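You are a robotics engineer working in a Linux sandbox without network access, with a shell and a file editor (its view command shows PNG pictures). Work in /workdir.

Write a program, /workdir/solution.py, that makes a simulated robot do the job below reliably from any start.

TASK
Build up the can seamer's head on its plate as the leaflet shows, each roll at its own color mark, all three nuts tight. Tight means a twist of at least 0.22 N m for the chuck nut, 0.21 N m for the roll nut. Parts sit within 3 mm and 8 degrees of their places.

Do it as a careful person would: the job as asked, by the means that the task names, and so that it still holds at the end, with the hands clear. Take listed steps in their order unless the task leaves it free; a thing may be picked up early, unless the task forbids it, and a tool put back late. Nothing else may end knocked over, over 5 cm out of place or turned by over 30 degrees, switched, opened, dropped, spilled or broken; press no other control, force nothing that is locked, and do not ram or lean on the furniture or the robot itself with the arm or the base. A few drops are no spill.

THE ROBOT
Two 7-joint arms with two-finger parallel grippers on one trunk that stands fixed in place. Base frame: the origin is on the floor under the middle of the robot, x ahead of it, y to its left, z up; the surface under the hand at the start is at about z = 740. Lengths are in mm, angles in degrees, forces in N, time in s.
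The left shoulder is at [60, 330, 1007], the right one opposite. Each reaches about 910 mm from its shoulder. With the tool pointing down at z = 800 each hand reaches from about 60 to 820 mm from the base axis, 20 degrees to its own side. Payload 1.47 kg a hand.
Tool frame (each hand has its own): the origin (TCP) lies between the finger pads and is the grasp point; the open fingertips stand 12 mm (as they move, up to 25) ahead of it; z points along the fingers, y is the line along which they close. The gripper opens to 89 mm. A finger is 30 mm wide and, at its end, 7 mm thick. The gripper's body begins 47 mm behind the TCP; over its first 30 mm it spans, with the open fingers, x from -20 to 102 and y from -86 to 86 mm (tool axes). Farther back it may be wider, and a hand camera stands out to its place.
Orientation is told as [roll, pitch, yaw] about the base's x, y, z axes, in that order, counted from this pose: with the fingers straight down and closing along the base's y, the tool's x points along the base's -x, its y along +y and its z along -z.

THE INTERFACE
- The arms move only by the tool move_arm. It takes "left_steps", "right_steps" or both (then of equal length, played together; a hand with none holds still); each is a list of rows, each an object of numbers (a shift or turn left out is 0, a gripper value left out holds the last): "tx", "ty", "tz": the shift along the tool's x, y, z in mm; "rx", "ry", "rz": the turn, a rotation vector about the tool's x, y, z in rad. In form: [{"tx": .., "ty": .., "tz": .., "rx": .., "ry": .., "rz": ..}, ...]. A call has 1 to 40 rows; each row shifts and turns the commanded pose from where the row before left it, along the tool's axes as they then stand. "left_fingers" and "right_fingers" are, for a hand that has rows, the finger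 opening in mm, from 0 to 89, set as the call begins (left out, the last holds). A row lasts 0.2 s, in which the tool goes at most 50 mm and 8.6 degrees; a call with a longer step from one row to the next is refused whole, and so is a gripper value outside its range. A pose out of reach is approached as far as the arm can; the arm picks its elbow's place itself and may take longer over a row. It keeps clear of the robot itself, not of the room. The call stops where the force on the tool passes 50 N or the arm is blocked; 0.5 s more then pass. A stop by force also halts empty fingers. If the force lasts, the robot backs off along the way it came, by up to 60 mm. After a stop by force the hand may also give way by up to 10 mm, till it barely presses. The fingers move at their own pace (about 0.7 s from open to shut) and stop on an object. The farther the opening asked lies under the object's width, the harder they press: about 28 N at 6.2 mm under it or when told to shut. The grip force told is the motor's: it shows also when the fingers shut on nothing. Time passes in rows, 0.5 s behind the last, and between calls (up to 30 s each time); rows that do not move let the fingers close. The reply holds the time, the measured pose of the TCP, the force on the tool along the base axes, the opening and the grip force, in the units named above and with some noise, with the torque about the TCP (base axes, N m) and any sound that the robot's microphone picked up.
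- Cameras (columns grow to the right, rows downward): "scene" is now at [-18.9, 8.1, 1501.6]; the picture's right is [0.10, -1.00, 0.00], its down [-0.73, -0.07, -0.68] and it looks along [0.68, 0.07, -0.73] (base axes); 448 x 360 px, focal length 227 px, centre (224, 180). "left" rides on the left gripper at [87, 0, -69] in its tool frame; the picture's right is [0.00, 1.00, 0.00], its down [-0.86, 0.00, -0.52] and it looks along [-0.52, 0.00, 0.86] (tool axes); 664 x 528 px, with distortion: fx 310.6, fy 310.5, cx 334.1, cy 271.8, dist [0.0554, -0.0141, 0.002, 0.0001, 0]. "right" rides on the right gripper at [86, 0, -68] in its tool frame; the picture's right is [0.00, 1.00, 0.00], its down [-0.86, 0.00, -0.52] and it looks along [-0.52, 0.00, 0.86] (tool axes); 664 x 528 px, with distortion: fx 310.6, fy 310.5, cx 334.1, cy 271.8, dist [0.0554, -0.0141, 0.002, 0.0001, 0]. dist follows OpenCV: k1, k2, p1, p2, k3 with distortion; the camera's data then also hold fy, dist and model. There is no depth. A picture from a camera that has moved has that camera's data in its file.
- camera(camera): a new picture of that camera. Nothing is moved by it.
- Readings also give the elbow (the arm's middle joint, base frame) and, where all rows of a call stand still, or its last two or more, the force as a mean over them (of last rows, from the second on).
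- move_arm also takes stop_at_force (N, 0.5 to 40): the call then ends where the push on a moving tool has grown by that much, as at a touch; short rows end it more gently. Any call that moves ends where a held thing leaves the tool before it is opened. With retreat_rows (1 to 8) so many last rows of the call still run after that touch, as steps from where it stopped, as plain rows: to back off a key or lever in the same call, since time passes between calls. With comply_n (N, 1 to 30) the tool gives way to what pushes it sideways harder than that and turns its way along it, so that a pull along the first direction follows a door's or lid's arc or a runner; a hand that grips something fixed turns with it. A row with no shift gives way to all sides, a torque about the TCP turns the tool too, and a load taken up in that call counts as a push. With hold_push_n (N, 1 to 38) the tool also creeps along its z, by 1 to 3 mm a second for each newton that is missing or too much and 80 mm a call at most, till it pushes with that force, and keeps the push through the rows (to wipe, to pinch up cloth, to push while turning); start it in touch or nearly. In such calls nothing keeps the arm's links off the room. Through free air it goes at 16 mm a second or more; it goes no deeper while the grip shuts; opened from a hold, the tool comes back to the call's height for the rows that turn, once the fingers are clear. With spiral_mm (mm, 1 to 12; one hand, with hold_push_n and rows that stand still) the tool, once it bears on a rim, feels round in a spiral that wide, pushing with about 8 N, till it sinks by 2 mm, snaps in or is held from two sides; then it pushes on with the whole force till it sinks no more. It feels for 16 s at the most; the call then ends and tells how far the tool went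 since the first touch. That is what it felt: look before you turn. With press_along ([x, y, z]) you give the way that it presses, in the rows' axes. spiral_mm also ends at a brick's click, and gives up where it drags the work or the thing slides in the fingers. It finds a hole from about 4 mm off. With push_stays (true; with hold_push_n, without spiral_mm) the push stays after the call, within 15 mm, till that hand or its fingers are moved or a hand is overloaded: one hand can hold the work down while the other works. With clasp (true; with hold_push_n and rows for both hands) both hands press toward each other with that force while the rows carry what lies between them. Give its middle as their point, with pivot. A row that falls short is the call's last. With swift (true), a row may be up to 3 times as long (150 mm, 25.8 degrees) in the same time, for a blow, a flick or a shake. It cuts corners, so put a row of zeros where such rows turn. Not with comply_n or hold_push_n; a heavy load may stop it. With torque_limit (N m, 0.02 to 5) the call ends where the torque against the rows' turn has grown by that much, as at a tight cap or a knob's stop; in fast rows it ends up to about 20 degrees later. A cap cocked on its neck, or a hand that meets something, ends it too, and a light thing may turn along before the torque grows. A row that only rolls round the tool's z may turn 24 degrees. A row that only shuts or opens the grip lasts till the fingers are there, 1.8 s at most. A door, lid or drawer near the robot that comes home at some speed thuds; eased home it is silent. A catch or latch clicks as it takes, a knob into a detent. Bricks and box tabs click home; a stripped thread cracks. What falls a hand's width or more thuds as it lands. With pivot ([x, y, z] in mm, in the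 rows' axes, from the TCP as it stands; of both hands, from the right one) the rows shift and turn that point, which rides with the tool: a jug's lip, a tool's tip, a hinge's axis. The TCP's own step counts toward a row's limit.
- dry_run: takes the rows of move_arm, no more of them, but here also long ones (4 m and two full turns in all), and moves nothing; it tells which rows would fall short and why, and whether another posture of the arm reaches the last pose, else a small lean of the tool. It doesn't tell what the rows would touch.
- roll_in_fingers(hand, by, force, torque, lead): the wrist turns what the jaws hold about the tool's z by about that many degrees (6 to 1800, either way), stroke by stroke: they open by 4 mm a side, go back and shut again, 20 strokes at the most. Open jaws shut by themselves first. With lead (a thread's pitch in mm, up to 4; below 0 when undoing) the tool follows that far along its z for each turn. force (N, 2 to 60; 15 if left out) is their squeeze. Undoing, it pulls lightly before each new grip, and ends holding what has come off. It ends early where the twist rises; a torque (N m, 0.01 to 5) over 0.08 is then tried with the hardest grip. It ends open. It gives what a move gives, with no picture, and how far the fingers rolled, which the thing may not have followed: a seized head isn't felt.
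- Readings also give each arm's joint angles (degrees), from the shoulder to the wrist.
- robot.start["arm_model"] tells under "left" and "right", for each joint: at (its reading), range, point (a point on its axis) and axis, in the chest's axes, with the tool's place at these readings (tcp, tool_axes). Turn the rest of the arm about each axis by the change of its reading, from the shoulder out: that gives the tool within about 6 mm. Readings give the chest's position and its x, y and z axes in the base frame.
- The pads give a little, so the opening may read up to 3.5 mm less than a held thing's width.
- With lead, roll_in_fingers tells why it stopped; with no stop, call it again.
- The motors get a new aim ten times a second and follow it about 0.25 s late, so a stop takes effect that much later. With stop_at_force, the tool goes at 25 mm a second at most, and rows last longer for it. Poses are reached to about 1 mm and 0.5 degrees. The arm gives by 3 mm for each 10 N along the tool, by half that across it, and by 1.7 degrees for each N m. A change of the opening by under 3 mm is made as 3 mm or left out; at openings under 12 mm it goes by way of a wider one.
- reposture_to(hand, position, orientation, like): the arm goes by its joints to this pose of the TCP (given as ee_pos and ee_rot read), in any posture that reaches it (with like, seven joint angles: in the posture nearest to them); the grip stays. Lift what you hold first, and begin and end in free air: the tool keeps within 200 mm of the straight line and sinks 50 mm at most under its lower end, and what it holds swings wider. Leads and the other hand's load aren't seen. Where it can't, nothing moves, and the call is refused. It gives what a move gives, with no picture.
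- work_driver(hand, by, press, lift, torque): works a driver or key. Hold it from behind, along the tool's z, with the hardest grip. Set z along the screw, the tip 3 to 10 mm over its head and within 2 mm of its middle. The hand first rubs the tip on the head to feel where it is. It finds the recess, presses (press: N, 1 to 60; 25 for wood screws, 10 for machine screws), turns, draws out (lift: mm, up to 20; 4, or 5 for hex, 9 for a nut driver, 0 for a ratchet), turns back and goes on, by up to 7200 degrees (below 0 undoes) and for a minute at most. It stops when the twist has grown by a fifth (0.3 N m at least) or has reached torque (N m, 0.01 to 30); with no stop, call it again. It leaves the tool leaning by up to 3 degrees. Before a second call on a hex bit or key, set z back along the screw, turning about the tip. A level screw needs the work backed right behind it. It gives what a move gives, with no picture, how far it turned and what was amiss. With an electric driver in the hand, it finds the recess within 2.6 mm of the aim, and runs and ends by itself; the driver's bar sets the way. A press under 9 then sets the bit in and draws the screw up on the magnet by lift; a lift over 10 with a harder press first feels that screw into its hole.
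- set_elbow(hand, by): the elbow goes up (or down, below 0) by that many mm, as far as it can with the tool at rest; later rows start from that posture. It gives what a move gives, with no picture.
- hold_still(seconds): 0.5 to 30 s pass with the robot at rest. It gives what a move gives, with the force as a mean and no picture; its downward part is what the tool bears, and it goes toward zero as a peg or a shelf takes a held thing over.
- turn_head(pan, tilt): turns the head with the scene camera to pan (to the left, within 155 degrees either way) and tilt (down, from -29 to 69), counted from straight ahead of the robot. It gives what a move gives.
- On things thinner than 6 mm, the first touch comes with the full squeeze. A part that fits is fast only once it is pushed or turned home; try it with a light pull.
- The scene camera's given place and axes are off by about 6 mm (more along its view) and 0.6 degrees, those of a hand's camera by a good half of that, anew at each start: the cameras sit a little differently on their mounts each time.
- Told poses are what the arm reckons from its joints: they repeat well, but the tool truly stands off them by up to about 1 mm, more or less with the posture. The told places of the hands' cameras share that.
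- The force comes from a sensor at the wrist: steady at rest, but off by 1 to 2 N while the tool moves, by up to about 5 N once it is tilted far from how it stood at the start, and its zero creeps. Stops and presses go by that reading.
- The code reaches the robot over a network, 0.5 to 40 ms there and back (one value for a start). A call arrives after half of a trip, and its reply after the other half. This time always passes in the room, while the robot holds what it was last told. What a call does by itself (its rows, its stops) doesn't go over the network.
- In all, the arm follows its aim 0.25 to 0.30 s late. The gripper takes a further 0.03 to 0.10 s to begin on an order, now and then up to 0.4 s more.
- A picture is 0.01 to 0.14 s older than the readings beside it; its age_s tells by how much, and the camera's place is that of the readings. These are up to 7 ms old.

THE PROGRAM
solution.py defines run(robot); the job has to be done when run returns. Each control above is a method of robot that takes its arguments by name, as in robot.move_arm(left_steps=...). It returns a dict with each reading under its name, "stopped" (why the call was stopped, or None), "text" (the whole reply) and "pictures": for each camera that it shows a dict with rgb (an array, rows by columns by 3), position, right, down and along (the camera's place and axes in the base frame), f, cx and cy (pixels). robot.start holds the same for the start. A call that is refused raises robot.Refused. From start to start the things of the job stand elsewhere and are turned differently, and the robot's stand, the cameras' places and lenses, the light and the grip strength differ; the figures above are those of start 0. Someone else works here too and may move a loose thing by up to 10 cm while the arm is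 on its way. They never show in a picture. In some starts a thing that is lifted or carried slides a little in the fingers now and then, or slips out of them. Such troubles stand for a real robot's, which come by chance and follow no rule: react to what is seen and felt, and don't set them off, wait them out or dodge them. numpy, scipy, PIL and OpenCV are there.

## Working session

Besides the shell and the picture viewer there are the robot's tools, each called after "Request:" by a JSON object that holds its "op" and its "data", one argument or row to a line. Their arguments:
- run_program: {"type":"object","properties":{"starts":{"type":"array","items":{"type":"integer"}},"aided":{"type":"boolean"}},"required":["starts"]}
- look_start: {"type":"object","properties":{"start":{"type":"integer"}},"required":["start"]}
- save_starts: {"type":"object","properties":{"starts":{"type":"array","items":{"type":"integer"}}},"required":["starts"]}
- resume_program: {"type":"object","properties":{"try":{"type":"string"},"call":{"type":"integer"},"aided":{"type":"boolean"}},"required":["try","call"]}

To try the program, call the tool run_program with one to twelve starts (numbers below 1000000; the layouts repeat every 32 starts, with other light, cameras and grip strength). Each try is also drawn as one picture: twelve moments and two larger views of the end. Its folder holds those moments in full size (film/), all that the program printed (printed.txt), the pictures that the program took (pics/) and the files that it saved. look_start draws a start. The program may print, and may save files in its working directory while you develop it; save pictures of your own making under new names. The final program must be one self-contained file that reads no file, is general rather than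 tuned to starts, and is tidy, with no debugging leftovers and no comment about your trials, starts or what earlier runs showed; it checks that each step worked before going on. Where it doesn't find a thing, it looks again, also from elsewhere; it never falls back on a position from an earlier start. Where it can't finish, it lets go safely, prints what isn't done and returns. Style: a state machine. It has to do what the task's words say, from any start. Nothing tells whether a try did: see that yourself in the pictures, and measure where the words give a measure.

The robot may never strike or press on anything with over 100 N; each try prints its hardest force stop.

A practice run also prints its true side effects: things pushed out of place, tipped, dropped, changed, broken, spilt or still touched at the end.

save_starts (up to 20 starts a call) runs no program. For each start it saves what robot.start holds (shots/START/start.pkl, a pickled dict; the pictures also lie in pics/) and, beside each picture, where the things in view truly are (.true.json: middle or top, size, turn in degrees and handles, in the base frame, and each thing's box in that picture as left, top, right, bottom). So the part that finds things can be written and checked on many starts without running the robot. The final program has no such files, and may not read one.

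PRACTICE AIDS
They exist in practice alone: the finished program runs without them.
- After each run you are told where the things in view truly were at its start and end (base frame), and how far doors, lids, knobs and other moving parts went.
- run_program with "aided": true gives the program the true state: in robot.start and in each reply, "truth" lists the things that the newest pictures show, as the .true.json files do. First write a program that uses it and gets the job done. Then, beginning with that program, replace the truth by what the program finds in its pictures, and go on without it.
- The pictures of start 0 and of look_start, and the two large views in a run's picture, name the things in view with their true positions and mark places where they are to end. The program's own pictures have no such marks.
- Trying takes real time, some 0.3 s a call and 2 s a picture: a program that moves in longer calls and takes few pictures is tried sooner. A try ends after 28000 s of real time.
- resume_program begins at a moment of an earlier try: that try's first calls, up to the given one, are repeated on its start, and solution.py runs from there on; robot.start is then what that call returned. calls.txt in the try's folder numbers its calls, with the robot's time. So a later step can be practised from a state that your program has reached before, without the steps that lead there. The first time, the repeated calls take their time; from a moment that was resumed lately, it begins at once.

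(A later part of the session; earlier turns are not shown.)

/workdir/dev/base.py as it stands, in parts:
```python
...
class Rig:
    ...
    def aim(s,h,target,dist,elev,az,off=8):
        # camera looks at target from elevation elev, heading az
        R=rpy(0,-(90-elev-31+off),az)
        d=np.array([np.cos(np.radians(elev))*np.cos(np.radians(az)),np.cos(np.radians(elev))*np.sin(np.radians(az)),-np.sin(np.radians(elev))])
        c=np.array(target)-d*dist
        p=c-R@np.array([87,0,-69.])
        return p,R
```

View /workdir/pics/a.png

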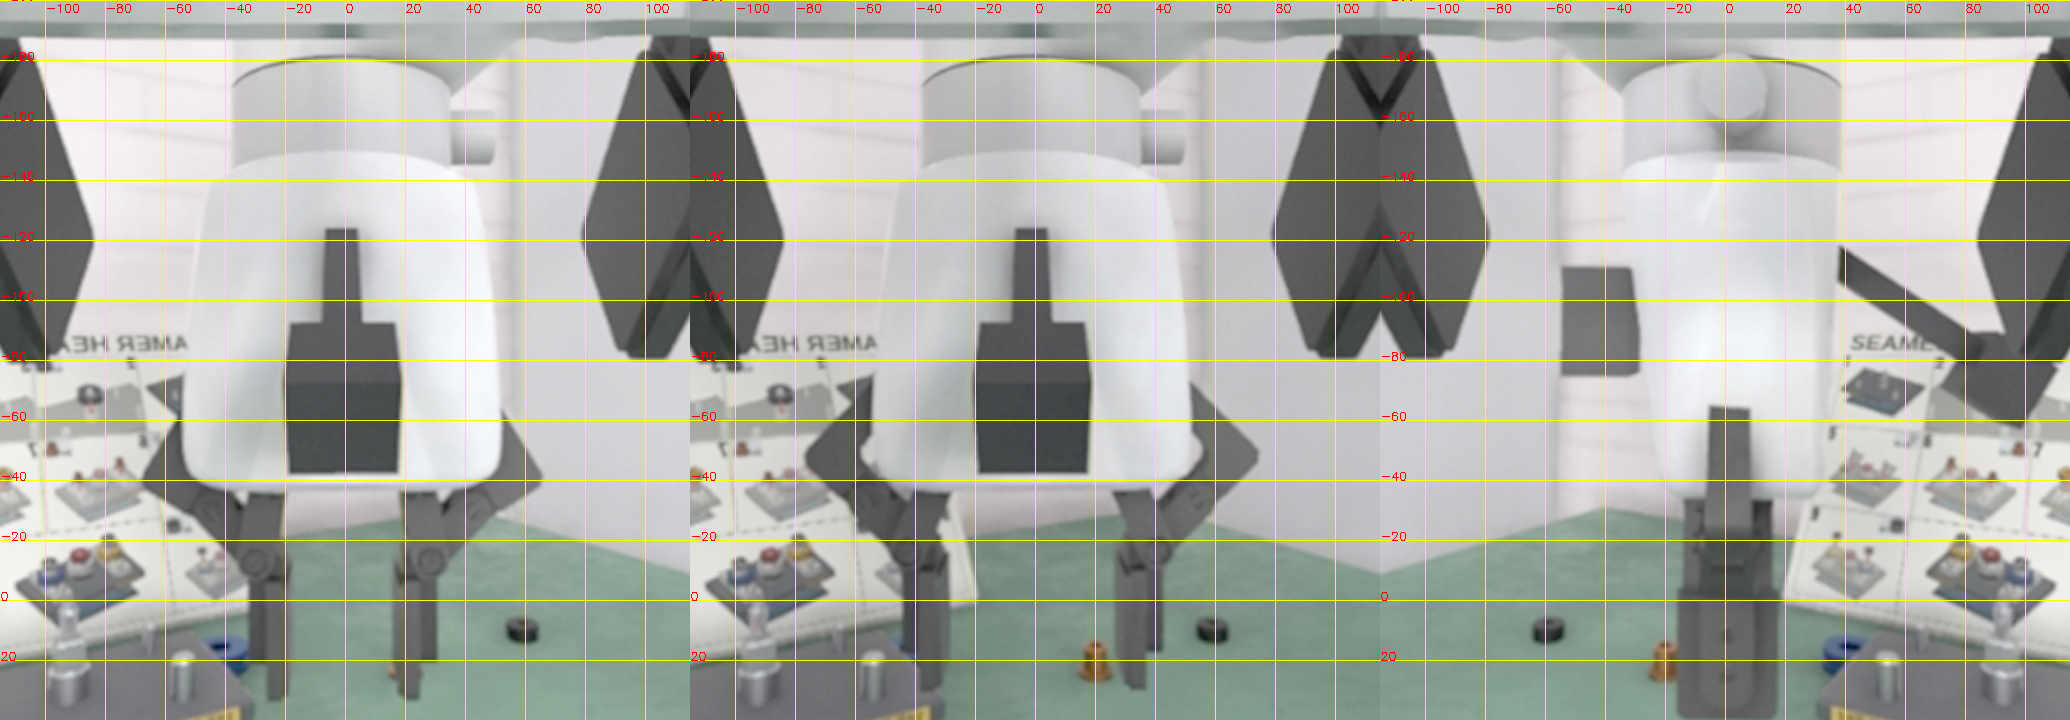

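View /workdir/pics/b.png

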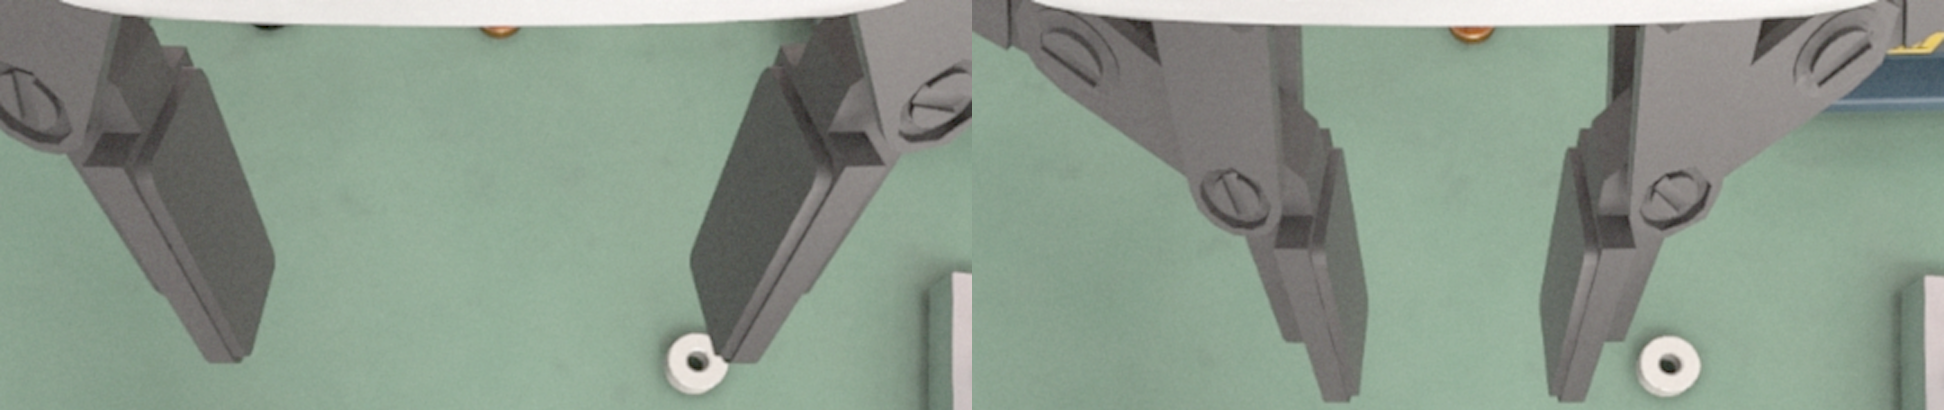

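```bash
cd /workdir; cat > solution.py <<'E'
import numpy as np, cv2, json, time
from scipy.spatial.transform import Rotation as Rot
R0=np.diag([-1.,1,-1])
def rpy(r,p,y): return Rot.from_euler('xyz',[r,p,y],degrees=True).as_matrix()@R0
SH={'left':np.array([60,330,1007.]),'right':np.array([60,-330,1007.])}
class Rig:
    def __init__(s,robot):
        s.r=robot; s.last=robot.start; s.aim={}; s.log=open('log.jsonl','w')
        for h in SH: s.sync(h)
    def sync(s,h): s.aim[h]=(np.array(s.last[h+'_ee_pos'],float),rpy(*s.last[h+'_ee_rot']))
    def head(s,h,p): d=p-SH[h]; return np.degrees(np.arctan2(d[1],d[0]))
    def go(s,h,p,psi,tilt):
        p=np.array(p,float); p0,Ra=s.aim[h]; e=Rot.from_matrix(Ra@R0).as_euler('xyz',degrees=True)
        j=s.last[h+'_joint angles'][6]; guess=180+j if h=='left' else 180-j
        psi0=e[2]-s.head(h,p0); psi0=guess+(psi0-guess+180)%360-180
        n=int(max(1,np.linalg.norm(p-p0)/40,np.hypot(abs(psi-psi0)+abs(s.head(h,p)-s.head(h,p0)),tilt-e[1])/7.5))+1
        rows=[];pa=p0
        for t in np.arange(1,n+1)/n:
            q=p0+(p-p0)*t; R=rpy(0,e[1]+(tilt-e[1])*t,psi0+(psi-psi0)*t+s.head(h,q))
            rows.append(dict(zip(['tx','ty','tz','rx','ry','rz'],map(float,[*(Ra.T@(q-pa)),*Rot.from_matrix(Ra.T@R).as_rotvec()])))); pa,Ra=q,R
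        rows+=[{'tx':0}]*2
        for i in range(0,len(rows),40): s.last=s.r.move_arm(**{h+'_steps':rows[i:i+40]})
        s.aim[h]=(pa,Ra); l=s.last; err=np.array(l[h+'_ee_pos'])-p
        c=p-247*Ra[:,2]; v=SH[h]-c; ax=v@Ra[:,2]; slack=648.9-np.hypot(ax,np.sqrt(v@v-ax*ax)-76)
        print(h,p.round(),psi,tilt,'t',l['clock'],'err',err.round(1),'slack %.0f'%slack,l[h+'_joint angles'],l[h+'_elbow'],l['stopped'] or '',[k for k in l if 'short' in k])
        if np.linalg.norm(err)>2: s.sync(h); print(l['text'][-300:])
    def pic(s,h):
        r=s.r.camera(camera=h); s.log.write(json.dumps({'h':h,'pos':s.last[h+'_ee_pos'],'rot':s.last[h+'_ee_rot'],'w':s.last[h+'_gripper_width'],'truth':r.get('truth')})+'\n'); s.log.flush()
def rough(d):
    X,Y=np.meshgrid(np.arange(400,860,3.),np.arange(-300,400,3.),indexing='ij')
    q=(np.stack([X,Y,X*0+784],-1)-d['position'])@np.array([d['right'],d['down'],d['along']]).T
    uv=(q[...,:2]/q[...,2:]*d['f']+[d['cx'],d['cy']]).astype(np.float32); im=cv2.remap(d['rgb'],uv[...,0],uv[...,1],1).astype(float)
    g=np.median(im.reshape(-1,3),0)
    c=cv2.blur(((im[...,1]<im[...,0]*1.12)&(im.sum(-1)<g.sum()*.95)).astype(np.float32),(60,38)); a,b=np.unravel_index(c.argmax(),c.shape)
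    return np.array([X[a,b]-6,Y[a,b]-5])
def run(robot):
    g=Rig(robot); C=rough(robot.start['pictures']['scene']); print(C)
    g.go('right',[330,-450,1020],320,0)
    for h,sg in(('left',1),('right',-1)):
        P=lambda a: a if sg>0 else 360-a
        g.go(h,[560,60*sg,1020],P(32),-20); g.pic(h)
        d=C-SH[h][:2]; D=np.linalg.norm(d); d/=D
        for psi,back,tilt in[(35,20,-8),(100,30,0),(165,30,8),(230,30,0),(300,30,0)]:
            r=min(D-back,665); g.go(h,[*(SH[h][:2]+d*r),950],P(psi),tilt); g.pic(h)
        g.go(h,[640,330*sg,1000],P(320),-10); g.pic(h)
        g.go(h,[480,250*sg,1000],P(320),0); g.pic(h)
        g.go(h,[330,450*sg,1020],P(180),0)
E
```

```text
(no output)
```

Request:
{"op": "run_program", "data": {
  "starts": [1,2,4,6,7,8,10,11,12,13],
  "aided": true
}}

```text
start 1: the program ran to its end; ended at 56 s after 35 calls; force stops 0; side effects: none; picture: runs/007_start1/film.png
truly, at the start (base frame, mm): chuck spacer middle [747.0, 196.0, 749.0], turned 15.0 degrees; seaming chuck middle [577.0, -225.0, 748.0], turned 137.0 degrees; roll arm middle [552.0, -8.0, 770.0], turned 83.0 degrees; bronze bushing middle [759.0, 350.0, 751.0], turned -111.0 degrees; gold seaming roll middle [788.0, -156.0, 748.0], turned 96.0 degrees; thrust collar middle [623.0, 326.0, 744.0], turned 132.0 degrees; roll arm middle [548.0, 104.0, 770.0], turned 29.0 degrees; bronze bushing middle [790.0, -91.0, 751.0], turned -144.0 degrees; blue seaming roll middle [837.0, 317.0, 748.0], turned 164.0 degrees; thrust collar middle [694.0, -63.0, 744.0], turned 172.0 degrees; chuck nut middle [688.0, -150.0, 748.0], turned 169.0 degrees; roll nut middle [594.0, 442.0, 747.0], turned 145.0 degrees; roll nut middle [546.0, -136.0,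 747.0], turned 176.0 degrees
truly, at the end (base frame, mm): chuck spacer middle [747.0, 196.0, 749.0], turned 15.0 degrees; seaming chuck middle [577.0, -225.0, 748.0], turned 137.0 degrees; roll arm middle [552.0, -8.0, 770.0], turned 83.0 degrees; bronze bushing middle [759.0, 350.0, 751.0], turned -111.0 degrees; gold seaming roll middle [788.0, -156.0, 748.0], turned 96.0 degrees; thrust collar middle [623.0, 326.0, 744.0], turned 132.0 degrees; roll arm middle [548.0, 104.0, 770.0], turned 29.0 degrees; bronze bushing middle [790.0, -91.0, 751.0], turned -144.0 degrees; blue seaming roll middle [837.0, 317.0, 748.0], turned 164.0 degrees; chuck nut middle [688.0, -150.0, 748.0], turned 169.0 degrees; roll nut middle [594.0, 442.0, 747.0], turned 145.0 degrees; roll nut middle [546.0, -136.0, 747.0], turned 176.0 degrees
. 1020.] 32 -20 t 5.2 err [ 0.  -0.3  0.2] slack 168 [40.9, 5.5, -9.1, 107.4, -13.8, 51.5, -137.3] [126.3, 284.0, 1294.0]  []
left [670.  64. 950.] 35 -8 t 7.0 err [-0.7 -0.2 -0.3] slack 59 [30.7, 35.3, -8.2, 72.8, 0.3, 65.7, -144.7] [246.1, 229.1, 1216.1]  []
left [663.  67. 950.] 100 0 t 9.9 err [-0.1 -0.5  0.2] slack 36 [33.9, 42.0, -17.7, 61.2, 11.9, 78.5, -85.6] [263.0, 213.0, 1190.8]  []
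left [663.  67. 950.] 165 8 t 12.7 err [ 0.4 -0.4  0. ] slack 71 [43.2, 35.9, -29.4, 76.1, 21.3, 65.5, -26.6] [229.9, 205.8, 1218.1]  []
left [663.  67. 950.] 230 0 t 15.6 err [ 0.3 -0.2  0.5] slack 36 [43.9, 45.9, -37.2, 60.3, 26.1, 81.3, 38.2] [255.0, 187.3, 1181.1]  []
left [663.  67. 950.] 300 0 t 18.6 err [0.  0.  0.1] slack 36 [49.0, 49.2, -48.4, 60.2, 34.8, 83.5, 104.5] [250.0, 170.9, 1172.2]  []
left [ 640.  330. 1000.] 320 -10 t 21.0 err [-0.2  0.1  0.4] slack 125 [51.0, 29.8, -68.1, 93.2, 37.5, 72.1, 116.1] [200.0, 234.0, 1250.9]  []
left [ 480.  250. 1000.] 320 0 t 23.1 err [0.4 0.3 0.3] slack 223 [113.0, 27.9, -113.7, 119.9, 26.6, 74.0, 118.0] [57.9, 202.0, 1276.0]  []
left [ 330.  450. 1020.] 180 0 t 28.9 err [ 0.5 -0.3 -0.9] slack 309 [127.0, 39.8, -158.1, 140.1, 14.5, 78.0, -14.8] [-14.9, 198.0, 1262.9]  []
right [ 560.  -60. 1020.] 328 -20 t 32.3 err [-0.1  0.2 -0.5] slack 168 [77.2, 7.7, -47.4, 107.7, -7.2, 50.6, -142.0] [114.1, -266.1, 1293.1]  []
right [628.  16. 950.] 325 -8 t 34.1 err [0.5 0.  0.1] slack 59 [56.8, 40.4, -37.1, 71.7, 20.4, 68.1, -154.8] [208.0, -162.1, 1202.9]  []
right [628.  16. 950.] 260 0 t 37.0 err [ 0.5  0.1 -0.4] slack 30 [52.9, 49.4, -42.5, 56.7, 31.1, 83.6, -93.0] [237.8, -153.7, 1168.0]  []
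right [628.  16. 950.] 195 8 t 39.8 err [ 0.6 -0.1  0.2] slack 65 [64.6, 46.4, -55.5, 72.2, 42.0, 73.1, -35.7] [199.0, -137.9, 1187.0]  []
right [628.  16. 950.] 130 0 t 42.6 err [ 0.1 -0.1 -0.4] slack 30 [58.6, 56.1, -60.4, 55.0, 46.2, 89.3, 31.8] [232.9, -134.2, 1149.1]  []
right [628.  16. 950.] 60 0 t 45.7 err [ 0.1 -0.1 -0.2] slack 30 [60.6, 59.0, -67.6, 55.1, 52.5, 91.5, 99.9] [230.9, -126.0, 1141.0]  []
right [ 640. -330. 1000.] 40 -10 t 48.5 err [ 0.5 -0.6 -0.2] slack 125 [56.5, 47.0, -87.0, 91.3, 56.6, 84.0, 106.8] [222.9, -179.0, 1204.9]  []
right [ 480. -250. 1000.] 40 0 t 50.6 err [ 0.6 -0.8  0.3] slack 223 [97.7, 50.9, -111.7, 117.7, 46.2, 87.5, 102.3] [78.9, -110.1, 1207.0]  []
right [ 330. -450. 1020.] 180 0 t 56.4 err [ 0.3 -0.1 -1.3] slack 309 [122.3, 40.8, -154.5, 139.6, 16.5, 79.0, -17.1] [-4.0, -186.9, 1259.8]  []

start 2: the program ran to its end; ended at 65 s after 36 calls; force stops 0; side effects: none; picture: runs/007_start2/film.png
truly, at the start (base frame, mm): chuck spacer middle [514.0, -2.0, 749.0], turned 65.0 degrees; seaming chuck middle [442.0, 144.0, 748.0], turned 143.0 degrees; roll arm middle [708.0, 204.0, 770.0], turned -81.0 degrees; bronze bushing middle [608.0, 211.0, 751.0], turned -74.0 degrees; gold seaming roll middle [648.0, -78.0, 748.0], turned -165.0 degrees; thrust collar middle [639.0, 347.0, 744.0], turned -134.0 degrees; roll arm middle [751.0, -12.0, 770.0], turned 114.0 degrees; bronze bushing middle [729.0, 106.0, 751.0], turned 40.0 degrees; blue seaming roll middle [791.0, 314.0, 748.0], turned -85.0 degrees; thrust collar middle [593.0, -152.0, 744.0], turned 22.0 degrees; chuck nut middle [668.0, -205.0, 748.0], turned 162.0 degrees; roll nut middle [677.0, 267.0, 747.0], turned -83.0 degrees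; roll nut middle [582.0, -366.0, 747.0], turned -75.0 degrees
truly, at the end (base frame, mm): chuck spacer middle [514.0, -2.0, 749.0], turned 65.0 degrees; seaming chuck middle [442.0, 144.0, 748.0], turned 143.0 degrees; roll arm middle [708.0, 204.0, 770.0], turned -81.0 degrees; bronze bushing middle [608.0, 211.0, 751.0], turned -74.0 degrees; gold seaming roll middle [648.0, -78.0, 748.0], turned -165.0 degrees; thrust collar middle [639.0, 347.0, 744.0], turned -134.0 degrees; roll arm middle [751.0, -12.0, 770.0], turned 114.0 degrees; bronze bushing middle [729.0, 106.0, 751.0], turned 40.0 degrees; blue seaming roll middle [791.0, 314.0, 748.0], turned -85.0 degrees; thrust collar middle [593.0, -152.0, 744.0], turned 22.0 degrees; chuck nut middle [668.0, -205.0, 748.0], turned 162.0 degrees; roll nut middle [677.0, 267.0, 747.0], turned -83.0 degrees; roll nut middle [582.0, -366.0, 747.0], turned -75.0 degrees
  60. 1020.] 32 -20 t 13.9 err [-0.6  0.9 -0.2] slack 168 [17.7, 5.6, 15.1, 107.1, -16.8, 52.5, -135.3] [131.0, 293.0, 1294.2]  []
left [628.  66. 950.] 35 -8 t 15.6 err [-0.8  0.6 -0.2] slack 96 [15.7, 26.7, 13.6, 86.5, -12.3, 61.6, -137.2] [227.2, 270.1, 1245.9]  []
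left [619.  71. 950.] 100 0 t 18.4 err [-1.2  0.7  0.1] slack 76 [20.9, 29.4, 5.3, 80.0, -2.7, 70.6, -78.4] [235.0, 258.0, 1237.2]  []
left [619.  71. 950.] 165 8 t 21.2 err [-1.1  0.5 -0.8] slack 111 [29.0, 23.2, -5.8, 91.4, 5.3, 57.9, -18.7] [206.0, 255.2, 1255.9]  []
left [619.  71. 950.] 230 0 t 24.0 err [-1.1  0.8  0. ] slack 76 [36.0, 30.4, -15.2, 79.4, 8.1, 71.5, 45.4] [223.1, 228.2, 1234.1]  []
left [619.  71. 950.] 300 0 t 27.0 err [-1.3  0.1 -0.1] slack 76 [45.2, 32.3, -28.1, 79.2, 15.3, 72.3, 111.2] [215.0, 208.1, 1230.0]  []
left [ 640.  330. 1000.] 320 -10 t 29.4 err [-0.7  1.1 -0.2] slack 125 [32.2, 18.2, -40.7, 95.1, 21.2, 65.3, 126.0] [188.1, 289.9, 1273.0]  []
left [ 480.  250. 1000.] 320 0 t 31.5 err [-0.7  0.4 -0.1] slack 223 [48.8, -11.6, -35.4, 121.4, -7.2, 68.2, 146.1] [71.9, 362.9, 1303.0]  []
left [ 330.  450. 1020.] 180 0 t 37.3 err [-0.9  0.9 -0.6] slack 309 [46.8, -61.6, -45.1, 136.7, -38.4, 94.8, 41.7] [-77.0, 530.1, 1178.9]  []
right [ 560.  -60. 1020.] 328 -20 t 40.6 err [ 0.   0.7 -0.1] slack 168 [82.7, 8.8, -53.4, 107.5, -5.3, 50.6, -143.0] [111.1, -260.1, 1292.0]  []
right [614.  37. 950.] 325 -8 t 42.5 err [0.4 0.6 0.7] slack 59 [60.5, 41.2, -39.7, 71.7, 22.3, 68.5, -155.7] [198.9, -151.8, 1201.1]  []
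right [614.  37. 950.] 260 0 t 45.3 err [-0.1  0.4  0.5] slack 30 [56.2, 50.2, -45.4, 56.5, 33.3, 84.4, -94.1] [230.1, -144.3, 1166.0]  []
right [614.  37. 950.] 195 8 t 48.1 err [0.3 0.3 0.5] slack 65 [67.0, 46.2, -55.5, 72.7, 42.1, 72.7, -36.0] [190.9, -133.0, 1188.1]  []
right [614.  37. 950.] 130 0 t 50.9 err [0.2 0.5 0.4] slack 30 [61.6, 56.9, -62.8, 55.3, 48.3, 89.7, 31.1] [223.8, -124.9, 1147.0]  []
right [614.  37. 950.] 60 0 t 53.9 err [ 0.2 -0.   1. ] slack 30 [63.4, 59.9, -69.9, 55.2, 54.5, 92.1, 99.3] [222.1, -116.9, 1138.1]  []
right [ 640. -330. 1000.] 40 -10 t 56.9 err [0.2 0.6 0.6] slack 125 [56.7, 46.8, -87.0, 91.4, 56.3, 83.9, 106.9] [222.0, -179.1, 1205.0]  []
right [ 480. -250. 1000.] 40 0 t 59.0 err [ 0.2 -0.1  0.3] slack 223 [97.2, 52.0, -111.9, 117.6, 47.1, 88.4, 101.8] [81.0, -107.0, 1203.0]  []
right [ 330. -450. 1020.] 180 0 t 64.8 err [ 0.4 -0.2 -0.9] slack 309 [121.2, 41.5, -154.0, 139.9, 17.5, 79.0, -18.0] [-2.9, -182.1, 1258.0]  []

start 4: the program ran to its end; ended at 56 s after 35 calls; force stops 0; side effects: none; picture: runs/007_start4/film.png
truly, at the start (base frame, mm): chuck spacer middle [517.0, 341.0, 749.0], turned -91.0 degrees; seaming chuck middle [557.0, -55.0, 748.0], turned 152.0 degrees; roll arm middle [613.0, 270.0, 770.0], turned -164.0 degrees; bronze bushing middle [482.0, 253.0, 751.0], turned 4.0 degrees; gold seaming roll middle [640.0, -86.0, 748.0], turned -59.0 degrees; thrust collar middle [825.0, 420.0, 744.0], turned 44.0 degrees; roll arm middle [682.0, -231.0, 770.0], turned 118.0 degrees; bronze bushing middle [659.0, -158.0, 751.0], turned -43.0 degrees; blue seaming roll middle [706.0, 323.0, 748.0], turned 54.0 degrees; thrust collar middle [396.0, 14.0, 744.0], turned -168.0 degrees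; chuck nut middle [452.0, -109.0, 748.0], turned 95.0 degrees; roll nut middle [505.0, 453.0, 747.0], turned 59.0 degrees; roll nut middle [558.0, -198.0, 747.0], turned 158.0 degrees
truly, at the end (base frame, mm): chuck spacer middle [517.0, 341.0, 749.0], turned -91.0 degrees; seaming chuck middle [557.0, -55.0, 748.0], turned 152.0 degrees; roll arm middle [613.0, 270.0, 770.0], turned -164.0 degrees; bronze bushing middle [482.0, 253.0, 751.0], turned 4.0 degrees; gold seaming roll middle [640.0, -86.0, 748.0], turned -59.0 degrees; thrust collar middle [825.0, 420.0, 744.0], turned 44.0 degrees; roll arm middle [682.0, -231.0, 770.0], turned 118.0 degrees; bronze bushing middle [659.0, -158.0, 751.0], turned -43.0 degrees; blue seaming roll middle [706.0, 323.0, 748.0], turned 54.0 degrees; thrust collar middle [396.0, 14.0, 744.0], turned -168.0 degrees; chuck nut middle [452.0, -109.0, 748.0], turned 95.0 degrees; roll nut middle [505.0, 453.0, 747.0], turned 59.0 degrees; roll nut middle [558.0, -198.0, 747.0], turned 158.0 degrees
. 1020.] 32 -20 t 5.2 err [0.3 0.4 0.2] slack 168 [60.7, 6.2, -29.8, 107.4, -10.8, 51.2, -139.5] [120.0, 276.0, 1293.1]  []
left [621. 122. 950.] 35 -8 t 6.8 err [ 0.1  0.1 -0.2] slack 122 [48.9, 23.6, -32.3, 94.7, 9.3, 58.5, -150.2] [184.9, 228.9, 1258.0]  []
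left [612. 125. 950.] 100 0 t 9.6 err [0.4 0.5 0.4] slack 102 [51.8, 29.1, -40.6, 87.9, 19.6, 70.2, -92.2] [196.0, 211.9, 1243.9]  []
left [612. 125. 950.] 165 8 t 12.4 err [ 0.6  0.3 -0.4] slack 137 [64.2, 27.4, -53.8, 97.6, 28.5, 60.5, -33.2] [169.0, 201.8, 1253.0]  []
left [612. 125. 950.] 230 0 t 15.2 err [0.1 0.3 0.5] slack 102 [65.2, 39.1, -62.6, 86.6, 35.3, 75.8, 28.8] [188.0, 165.0, 1219.1]  []
left [612. 125. 950.] 300 0 t 18.2 err [0.6 0.4 0.5] slack 102 [69.7, 47.3, -73.8, 85.6, 45.5, 81.1, 93.6] [185.0, 136.0, 1194.9]  []
left [ 640.  330. 1000.] 320 -10 t 20.4 err [-0.7  0.4  0.1] slack 125 [56.4, 41.7, -82.5, 92.4, 51.3, 79.7, 108.9] [214.2, 191.9, 1221.0]  []
left [ 480.  250. 1000.] 320 0 t 22.4 err [0.8 0.5 0.5] slack 223 [100.5, 45.5, -111.0, 118.1, 42.0, 83.9, 105.8] [72.0, 129.3, 1226.0]  []
left [ 330.  450. 1020.] 180 0 t 28.2 err [ 0.1 -0.5 -1.4] slack 309 [126.8, 39.9, -157.8, 140.0, 14.5, 78.1, -14.8] [-13.8, 197.9, 1263.2]  []
right [ 560.  -60. 1020.] 328 -20 t 31.6 err [ 0.1  0.1 -0.4] slack 168 [50.9, 5.8, -19.6, 107.3, -12.0, 51.4, -138.5] [123.2, -280.1, 1293.1]  []
right [588.  75. 950.] 325 -8 t 33.4 err [-0.2  0.6  0.6] slack 59 [48.9, 35.9, -14.5, 72.4, 4.3, 66.0, -146.7] [210.0, -178.1, 1214.1]  []
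right [588.  75. 950.] 260 0 t 36.2 err [ 0.3 -0.1 -0.1] slack 30 [50.0, 45.2, -23.6, 57.0, 17.0, 80.9, -87.4] [231.8, -158.0, 1179.0]  []
right [588.  75. 950.] 195 8 t 39.0 err [0.2 0.3 0.4] slack 65 [59.9, 38.9, -34.9, 73.2, 25.9, 67.6, -28.6] [194.9, -156.9, 1208.0]  []
right [588.  75. 950.] 130 0 t 41.8 err [-0.1  0.3  0. ] slack 30 [58.5, 49.2, -41.6, 56.6, 30.3, 83.6, 37.2] [219.0, -137.2, 1169.0]  []
right [588.  75. 950.] 60 0 t 44.8 err [-0.   0.4  0.2] slack 30 [62.4, 52.3, -51.3, 56.3, 38.2, 85.8, 104.3] [213.1, -126.0, 1160.1]  []
right [ 640. -330. 1000.] 40 -10 t 48.0 err [-0.3 -0.4  0. ] slack 125 [54.3, 35.0, -75.2, 92.9, 43.8, 75.1, 112.8] [206.2, -214.0, 1239.0]  []
right [ 480. -250. 1000.] 40 0 t 50.0 err [-0.2 -0.5  0.3] slack 223 [107.4, 35.6, -111.9, 119.6, 33.8, 77.5, 112.4] [60.0, -167.8, 1257.1]  []
right [ 330. -450. 1020.] 180 0 t 55.8 err [ 0.4 -0.6 -0.8] slack 309 [127.2, 39.7, -158.2, 140.0, 14.2, 78.0, -14.6] [-14.9, -199.1, 1264.0]  []

start 6: the program ran to its end; ended at 63 s after 36 calls; force stops 0; side effects: none; picture: runs/007_start6/film.png
truly, at the start (base frame, mm): chuck spacer middle [514.0, 60.0, 749.0], turned -144.0 degrees; seaming chuck middle [523.0, -64.0, 748.0], turned 68.0 degrees; roll arm middle [743.0, 126.0, 770.0], turned 27.0 degrees; bronze bushing middle [795.0, -133.0, 751.0], turned 54.0 degrees; gold seaming roll middle [770.0, -251.0, 748.0], turned 96.0 degrees; roll arm middle [722.0, -518.0, 770.0], turned -30.0 degrees; bronze bushing middle [610.0, -462.0, 751.0], turned 68.0 degrees; blue seaming roll middle [843.0, 166.0, 748.0], turned 121.0 degrees; thrust collar middle [642.0, -281.0, 744.0], turned 32.0 degrees; chuck nut middle [564.0, -328.0, 748.0], turned 102.0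 degrees; roll nut middle [622.0, 117.0, 747.0], turned -104.0 degrees; roll nut middle [755.0, -393.0, 747.0], turned -68.0 degrees
truly, at the end (base frame, mm): chuck spacer middle [514.0, 60.0, 749.0], turned -144.0 degrees; seaming chuck middle [523.0, -64.0, 748.0], turned 68.0 degrees; roll arm middle [743.0, 126.0, 770.0], turned 27.0 degrees; bronze bushing middle [795.0, -133.0, 751.0], turned 54.0 degrees; gold seaming roll middle [770.0, -251.0, 748.0], turned 96.0 degrees; thrust collar middle [752.0, 252.0, 744.0], turned -167.0 degrees; roll arm middle [722.0, -518.0, 770.0], turned -30.0 degrees; blue seaming roll middle [843.0, 166.0, 748.0], turned 121.0 degrees; thrust collar middle [642.0, -281.0, 744.0], turned 32.0 degrees; chuck nut middle [564.0, -328.0, 748.0], turned 102.0 degrees; roll nut middle [622.0, 117.0, 747.0], turned -104.0 degrees; roll nut middle [755.0, -393.0, 747.0], turned -68.0 degrees
 t 28.3 err [0.2 0.6 0.2] slack 125 [39.6, 21.4, -50.5, 94.0, 25.9, 67.3, 122.8] [191.9, 273.2, 1267.9]  []
left [ 480.  250. 1000.] 320 0 t 30.3 err [0.5 0.6 0.4] slack 223 [57.6, -12.8, -43.3, 121.1, -9.4, 68.6, 147.8] [74.9, 373.0, 1300.8]  []
left [ 330.  450. 1020.] 180 0 t 36.7 err [ 20.3 -33.6  -7.6] slack 309 [53.9, -59.8, -46.3, 137.0, -39.1, 92.7, 60.9] [-48.0, 542.2, 1185.9] stopped in row 23 (left hand): the arm was blocked (forearm on something outside); the commanded pose is now the measured one []
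1]
chest axes: [[1.0, 0.0, -0.0003], [0.0, 1.0, 0.0011], [0.0003, -0.0011, 1.0]]
head pan, tilt: [-9.0, 47.5]
hardest press of base, trunk or arm so far: 79 N
stops so far: 1
stopped in row 23 (left hand): the arm was blocked (forearm on something outside); the commanded pose is now the measured one
right [ 560.  -60. 1020.] 328 -20 t 38.1 err [-2.294e+02 -3.899e+02 -2.000e-01] slack 168 [-7.1, -37.4, -13.0, 140.1, -8.0, 76.7, -131.6] [-78.0, -325.3, 1270.9] stopped in row 1 (left hand): the arm was blocked; the commanded pose is now the measured one []
g, up to 52 N
chest position: [0.1, 0.0, 1007.1]
chest axes: [[1.0, 0.0, 0.0], [0.0, 1.0, 0.0], [0.0, 0.0, 1.0]]
head pan, tilt: [-9.0, 47.5]
hardest press of base, trunk or arm so far: 79 N
stops so far: 2
stopped in row 1 (left hand): the arm was blocked; the commanded pose is now the measured one
right [666. -93. 950.] 325 -8 t 41.7 err [ 0.6 -0.1 -0.1] slack 73 [19.5, 32.2, 4.6, 77.2, -7.9, 64.7, -139.9] [248.1, -259.0, 1226.9]  []
right [657. -97. 950.] 260 0 t 44.6 err [0.7 0.  0. ] slack 53 [23.7, 36.2, -3.5, 69.2, 2.0, 74.7, -81.0] [258.1, -247.1, 1213.0]  []
right [657. -97. 950.] 195 8 t 47.4 err [ 0.6 -0.5  0. ] slack 88 [30.0, 29.1, -12.4, 83.0, 9.8, 61.1, -21.0] [228.0, -245.9, 1238.1]  []
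right [657. -97. 950.] 130 0 t 50.2 err [ 0.6 -0.5  0. ] slack 53 [36.9, 38.3, -24.5, 68.8, 15.2, 76.1, 42.1] [248.2, -216.1, 1207.1]  []
right [657. -97. 950.] 60 0 t 53.3 err [ 0.8 -0.5 -0.1] slack 53 [44.1, 41.1, -36.9, 68.5, 23.8, 77.8, 107.9] [243.3, -196.0, 1199.9]  []
right [ 640. -330. 1000.] 40 -10 t 55.5 err [ 0.4 -1.1 -0.4] slack 125 [40.9, 21.8, -52.1, 94.3, 26.8, 67.2, 122.5] [192.0, -269.9, 1267.0]  []
right [ 480. -250. 1000.] 40 0 t 57.6 err [ 0.5 -0.1  0.3] slack 223 [59.8, -13.2, -45.2, 121.0, -10.1, 68.7, 148.3] [77.0, -375.0, 1301.0]  []
right [ 330. -450. 1020.] 180 0 t 63.4 err [ 0.4 -0.2 -0.9] slack 309 [54.1, -68.2, -46.4, 136.0, -43.1, 100.2, 47.6] [-60.9, -562.1, 1150.0]  []

start 7: the program ran to its end; ended at 55 s after 35 calls; force stops 0; side effects: none; picture: runs/007_start7/film.png
truly, at the start (base frame, mm): chuck spacer middle [386.0, 255.0, 749.0], turned 115.0 degrees; seaming chuck middle [435.0, -224.0, 748.0], turned 36.0 degrees; roll arm middle [513.0, 226.0, 770.0], turned -55.0 degrees; bronze bushing middle [748.0, 126.0, 751.0], turned 47.0 degrees; gold seaming roll middle [649.0, -177.0, 748.0], turned -137.0 degrees; thrust collar middle [673.0, 175.0, 744.0], turned 165.0 degrees; roll arm middle [446.0, 123.0, 770.0], turned -110.0 degrees; bronze bushing middle [545.0, -340.0, 751.0], turned -145.0 degrees; blue seaming roll middle [773.0, 194.0, 748.0], turned 81.0 degrees; thrust collar middle [465.0, -37.0, 744.0], turned -180.0 degrees; chuck nut middle [559.0, -277.0, 748.0], turned 44.0 degrees; roll nut middle [617.0, 294.0, 747.0], turned -53.0 degrees; roll nut middle [646.0, -310.0, 747.0], turned 51.0 degrees
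truly, at the end (base frame, mm): chuck spacer middle [386.0, 255.0, 749.0], turned 115.0 degrees; seaming chuck middle [435.0, -224.0, 748.0], turned 36.0 degrees; roll arm middle [513.0, 226.0, 770.0], turned -55.0 degrees; bronze bushing middle [748.0, 126.0, 751.0], turned 47.0 degrees; gold seaming roll middle [649.0, -177.0, 748.0], turned -137.0 degrees; thrust collar middle [673.0, 175.0, 744.0], turned 165.0 degrees; roll arm middle [446.0, 123.0, 770.0], turned -110.0 degrees; bronze bushing middle [545.0, -340.0, 751.0], turned -145.0 degrees; blue seaming roll middle [773.0, 194.0, 748.0], turned 81.0 degrees; thrust collar middle [465.0, -37.0, 744.0], turned -180.0 degrees; chuck nut middle [559.0, -277.0, 748.0], turned 44.0 degrees; roll nut middle [617.0, 294.0, 747.0], turned -53.0 degrees; roll nut middle [646.0, -310.0, 747.0], turned 51.0 degrees
   60. 1020.] 32 -20 t 4.9 err [ 0.   0.2 -0.2] slack 168 [96.3, 13.5, -69.4, 107.7, 2.3, 50.4, -148.0] [99.0, 239.0, 1287.8]  []
left [623.  14. 950.] 35 -8 t 6.5 err [-0.2  0.4 -0.5] slack 78 [64.0, 39.2, -47.9, 79.3, 26.0, 66.6, -158.6] [187.9, 156.0, 1212.2]  []
left [614.  19. 950.] 100 0 t 9.3 err [-0.   0.3  0.5] slack 58 [62.5, 46.1, -55.4, 70.4, 36.8, 81.0, -98.6] [205.0, 144.0, 1188.9]  []
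left [614.  19. 950.] 165 8 t 12.1 err [-0.   0.2  0. ] slack 93 [73.4, 46.7, -67.8, 82.5, 48.7, 73.2, -41.1] [171.0, 125.9, 1193.0]  []
left [614.  19. 950.] 230 0 t 14.9 err [0.1 0.2 0.3] slack 58 [68.1, 56.4, -73.6, 68.9, 53.2, 88.9, 25.2] [201.0, 115.1, 1156.9]  []
left [614.  19. 950.] 300 0 t 17.9 err [-0.2 -0.1  0.2] slack 58 [69.5, 61.2, -81.1, 68.6, 60.2, 92.7, 92.9] [200.0, 103.9, 1140.9]  []
left [ 640.  330. 1000.] 320 -10 t 20.4 err [-0.2  0.5 -0.4] slack 125 [56.2, 53.2, -92.5, 90.8, 63.0, 89.3, 104.0] [233.0, 165.2, 1184.0]  []
left [ 480.  250. 1000.] 320 0 t 22.4 err [ 0.1  0.7 -0.3] slack 223 [93.3, 58.6, -113.0, 116.7, 51.9, 93.9, 98.0] [95.0, 88.1, 1177.0]  []
left [ 330.  450. 1020.] 180 0 t 28.2 err [ 0.2 -0.1 -1.7] slack 309 [115.2, 43.7, -149.7, 139.7, 20.7, 80.4, -21.6] [12.0, 165.0, 1250.0]  []
right [ 560.  -60. 1020.] 328 -20 t 31.6 err [0.  0.5 0.6] slack 168 [43.4, 5.6, -11.8, 107.0, -13.0, 51.8, -137.7] [125.0, -283.1, 1294.0]  []
right [623.  -6. 950.] 325 -8 t 33.1 err [-0.3  0.3  0.8] slack 74 [37.8, 31.6, -8.7, 78.4, 0.0, 63.8, -144.4] [220.9, -215.0, 1229.1]  []
right [614. -11. 950.] 260 0 t 35.9 err [0.6 0.2 0.4] slack 54 [41.7, 36.8, -18.0, 69.7, 10.8, 75.2, -85.9] [232.1, -199.0, 1212.2]  []
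right [614. -11. 950.] 195 8 t 38.7 err [-0.1  0.5  0.7] slack 89 [51.2, 31.1, -29.2, 83.2, 19.5, 62.5, -26.5] [199.1, -197.9, 1234.0]  []
right [614. -11. 950.] 130 0 t 41.5 err [-0.4 -0.   0.7] slack 54 [54.7, 41.0, -39.5, 69.7, 25.4, 77.7, 36.9] [216.1, -168.0, 1202.0]  []
right [614. -11. 950.] 60 0 t 44.5 err [0.5 0.5 0.3] slack 54 [60.2, 45.4, -51.0, 68.7, 34.2, 80.6, 103.2] [211.0, -149.0, 1189.0]  []
right [ 640. -330. 1000.] 40 -10 t 47.3 err [-0.4  0.4  0.7] slack 125 [51.6, 30.4, -69.1, 93.1, 38.2, 72.5, 115.6] [200.8, -232.0, 1250.2]  []
right [ 480. -250. 1000.] 40 0 t 49.2 err [-0.2  0.   0.8] slack 223 [112.0, 29.7, -113.4, 120.0, 28.3, 74.6, 116.6] [57.1, -193.9, 1272.0]  []
right [ 330. -450. 1020.] 180 0 t 55.0 err [-0.2  0.5 -0.1] slack 309 [127.7, 39.7, -158.5, 140.0, 13.9, 78.2, -14.4] [-16.0, -200.0, 1263.9]  []

start 8: the program ran to its end; ended at 55 s after 35 calls; force stops 0; side effects: none; picture: runs/007_start8/film.png
truly, at the start (base frame, mm): chuck spacer middle [664.0, -81.0, 749.0], turned 173.0 degrees; seaming chuck middle [472.0, 116.0, 748.0], turned -72.0 degrees; roll arm middle [580.0, 217.0, 770.0], turned -59.0 degrees; bronze bushing middle [702.0, 225.0, 751.0], turned -44.0 degrees; gold seaming roll middle [738.0, -182.0, 748.0], turned 110.0 degrees; thrust collar middle [641.0, 442.0, 744.0], turned -129.0 degrees; roll arm middle [811.0, -334.0, 770.0], turned 91.0 degrees; bronze bushing middle [683.0, -370.0, 751.0], turned -140.0 degrees; blue seaming roll middle [762.0, 302.0, 748.0], turned 165.0 degrees; thrust collar middle [496.0, -258.0, 744.0], turned -17.0 degrees; chuck nut middle [624.0, -159.0, 748.0], turned 79.0 degrees; roll nut middle [576.0, 309.0, 747.0], turned -42.0 degrees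; roll nut middle [665.0, -264.0, 747.0], turned -162.0 degrees
truly, at the end (base frame, mm): chuck spacer middle [664.0, -81.0, 749.0], turned 173.0 degrees; seaming chuck middle [472.0, 116.0, 748.0], turned -72.0 degrees; roll arm middle [580.0, 217.0, 770.0], turned -59.0 degrees; bronze bushing middle [702.0, 225.0, 751.0], turned -44.0 degrees; gold seaming roll middle [738.0, -182.0, 748.0], turned 110.0 degrees; thrust collar middle [641.0, 442.0, 744.0], turned -129.0 degrees; roll arm middle [811.0, -334.0, 770.0], turned 91.0 degrees; bronze bushing middle [683.0, -370.0, 751.0], turned -140.0 degrees; blue seaming roll middle [762.0, 302.0, 748.0], turned 165.0 degrees; thrust collar middle [496.0, -258.0, 744.0], turned -17.0 degrees; chuck nut middle [624.0, -159.0, 748.0], turned 79.0 degrees; roll nut middle [576.0, 309.0, 747.0], turned -42.0 degrees; roll nut middle [665.0, -264.0, 747.0], turned -162.0 degrees
 1020.] 32 -20 t 4.9 err [ 0.1  0.3 -0.4] slack 168 [43.9, 5.7, -12.2, 107.1, -13.2, 51.8, -137.6] [125.0, 282.0, 1293.2]  []
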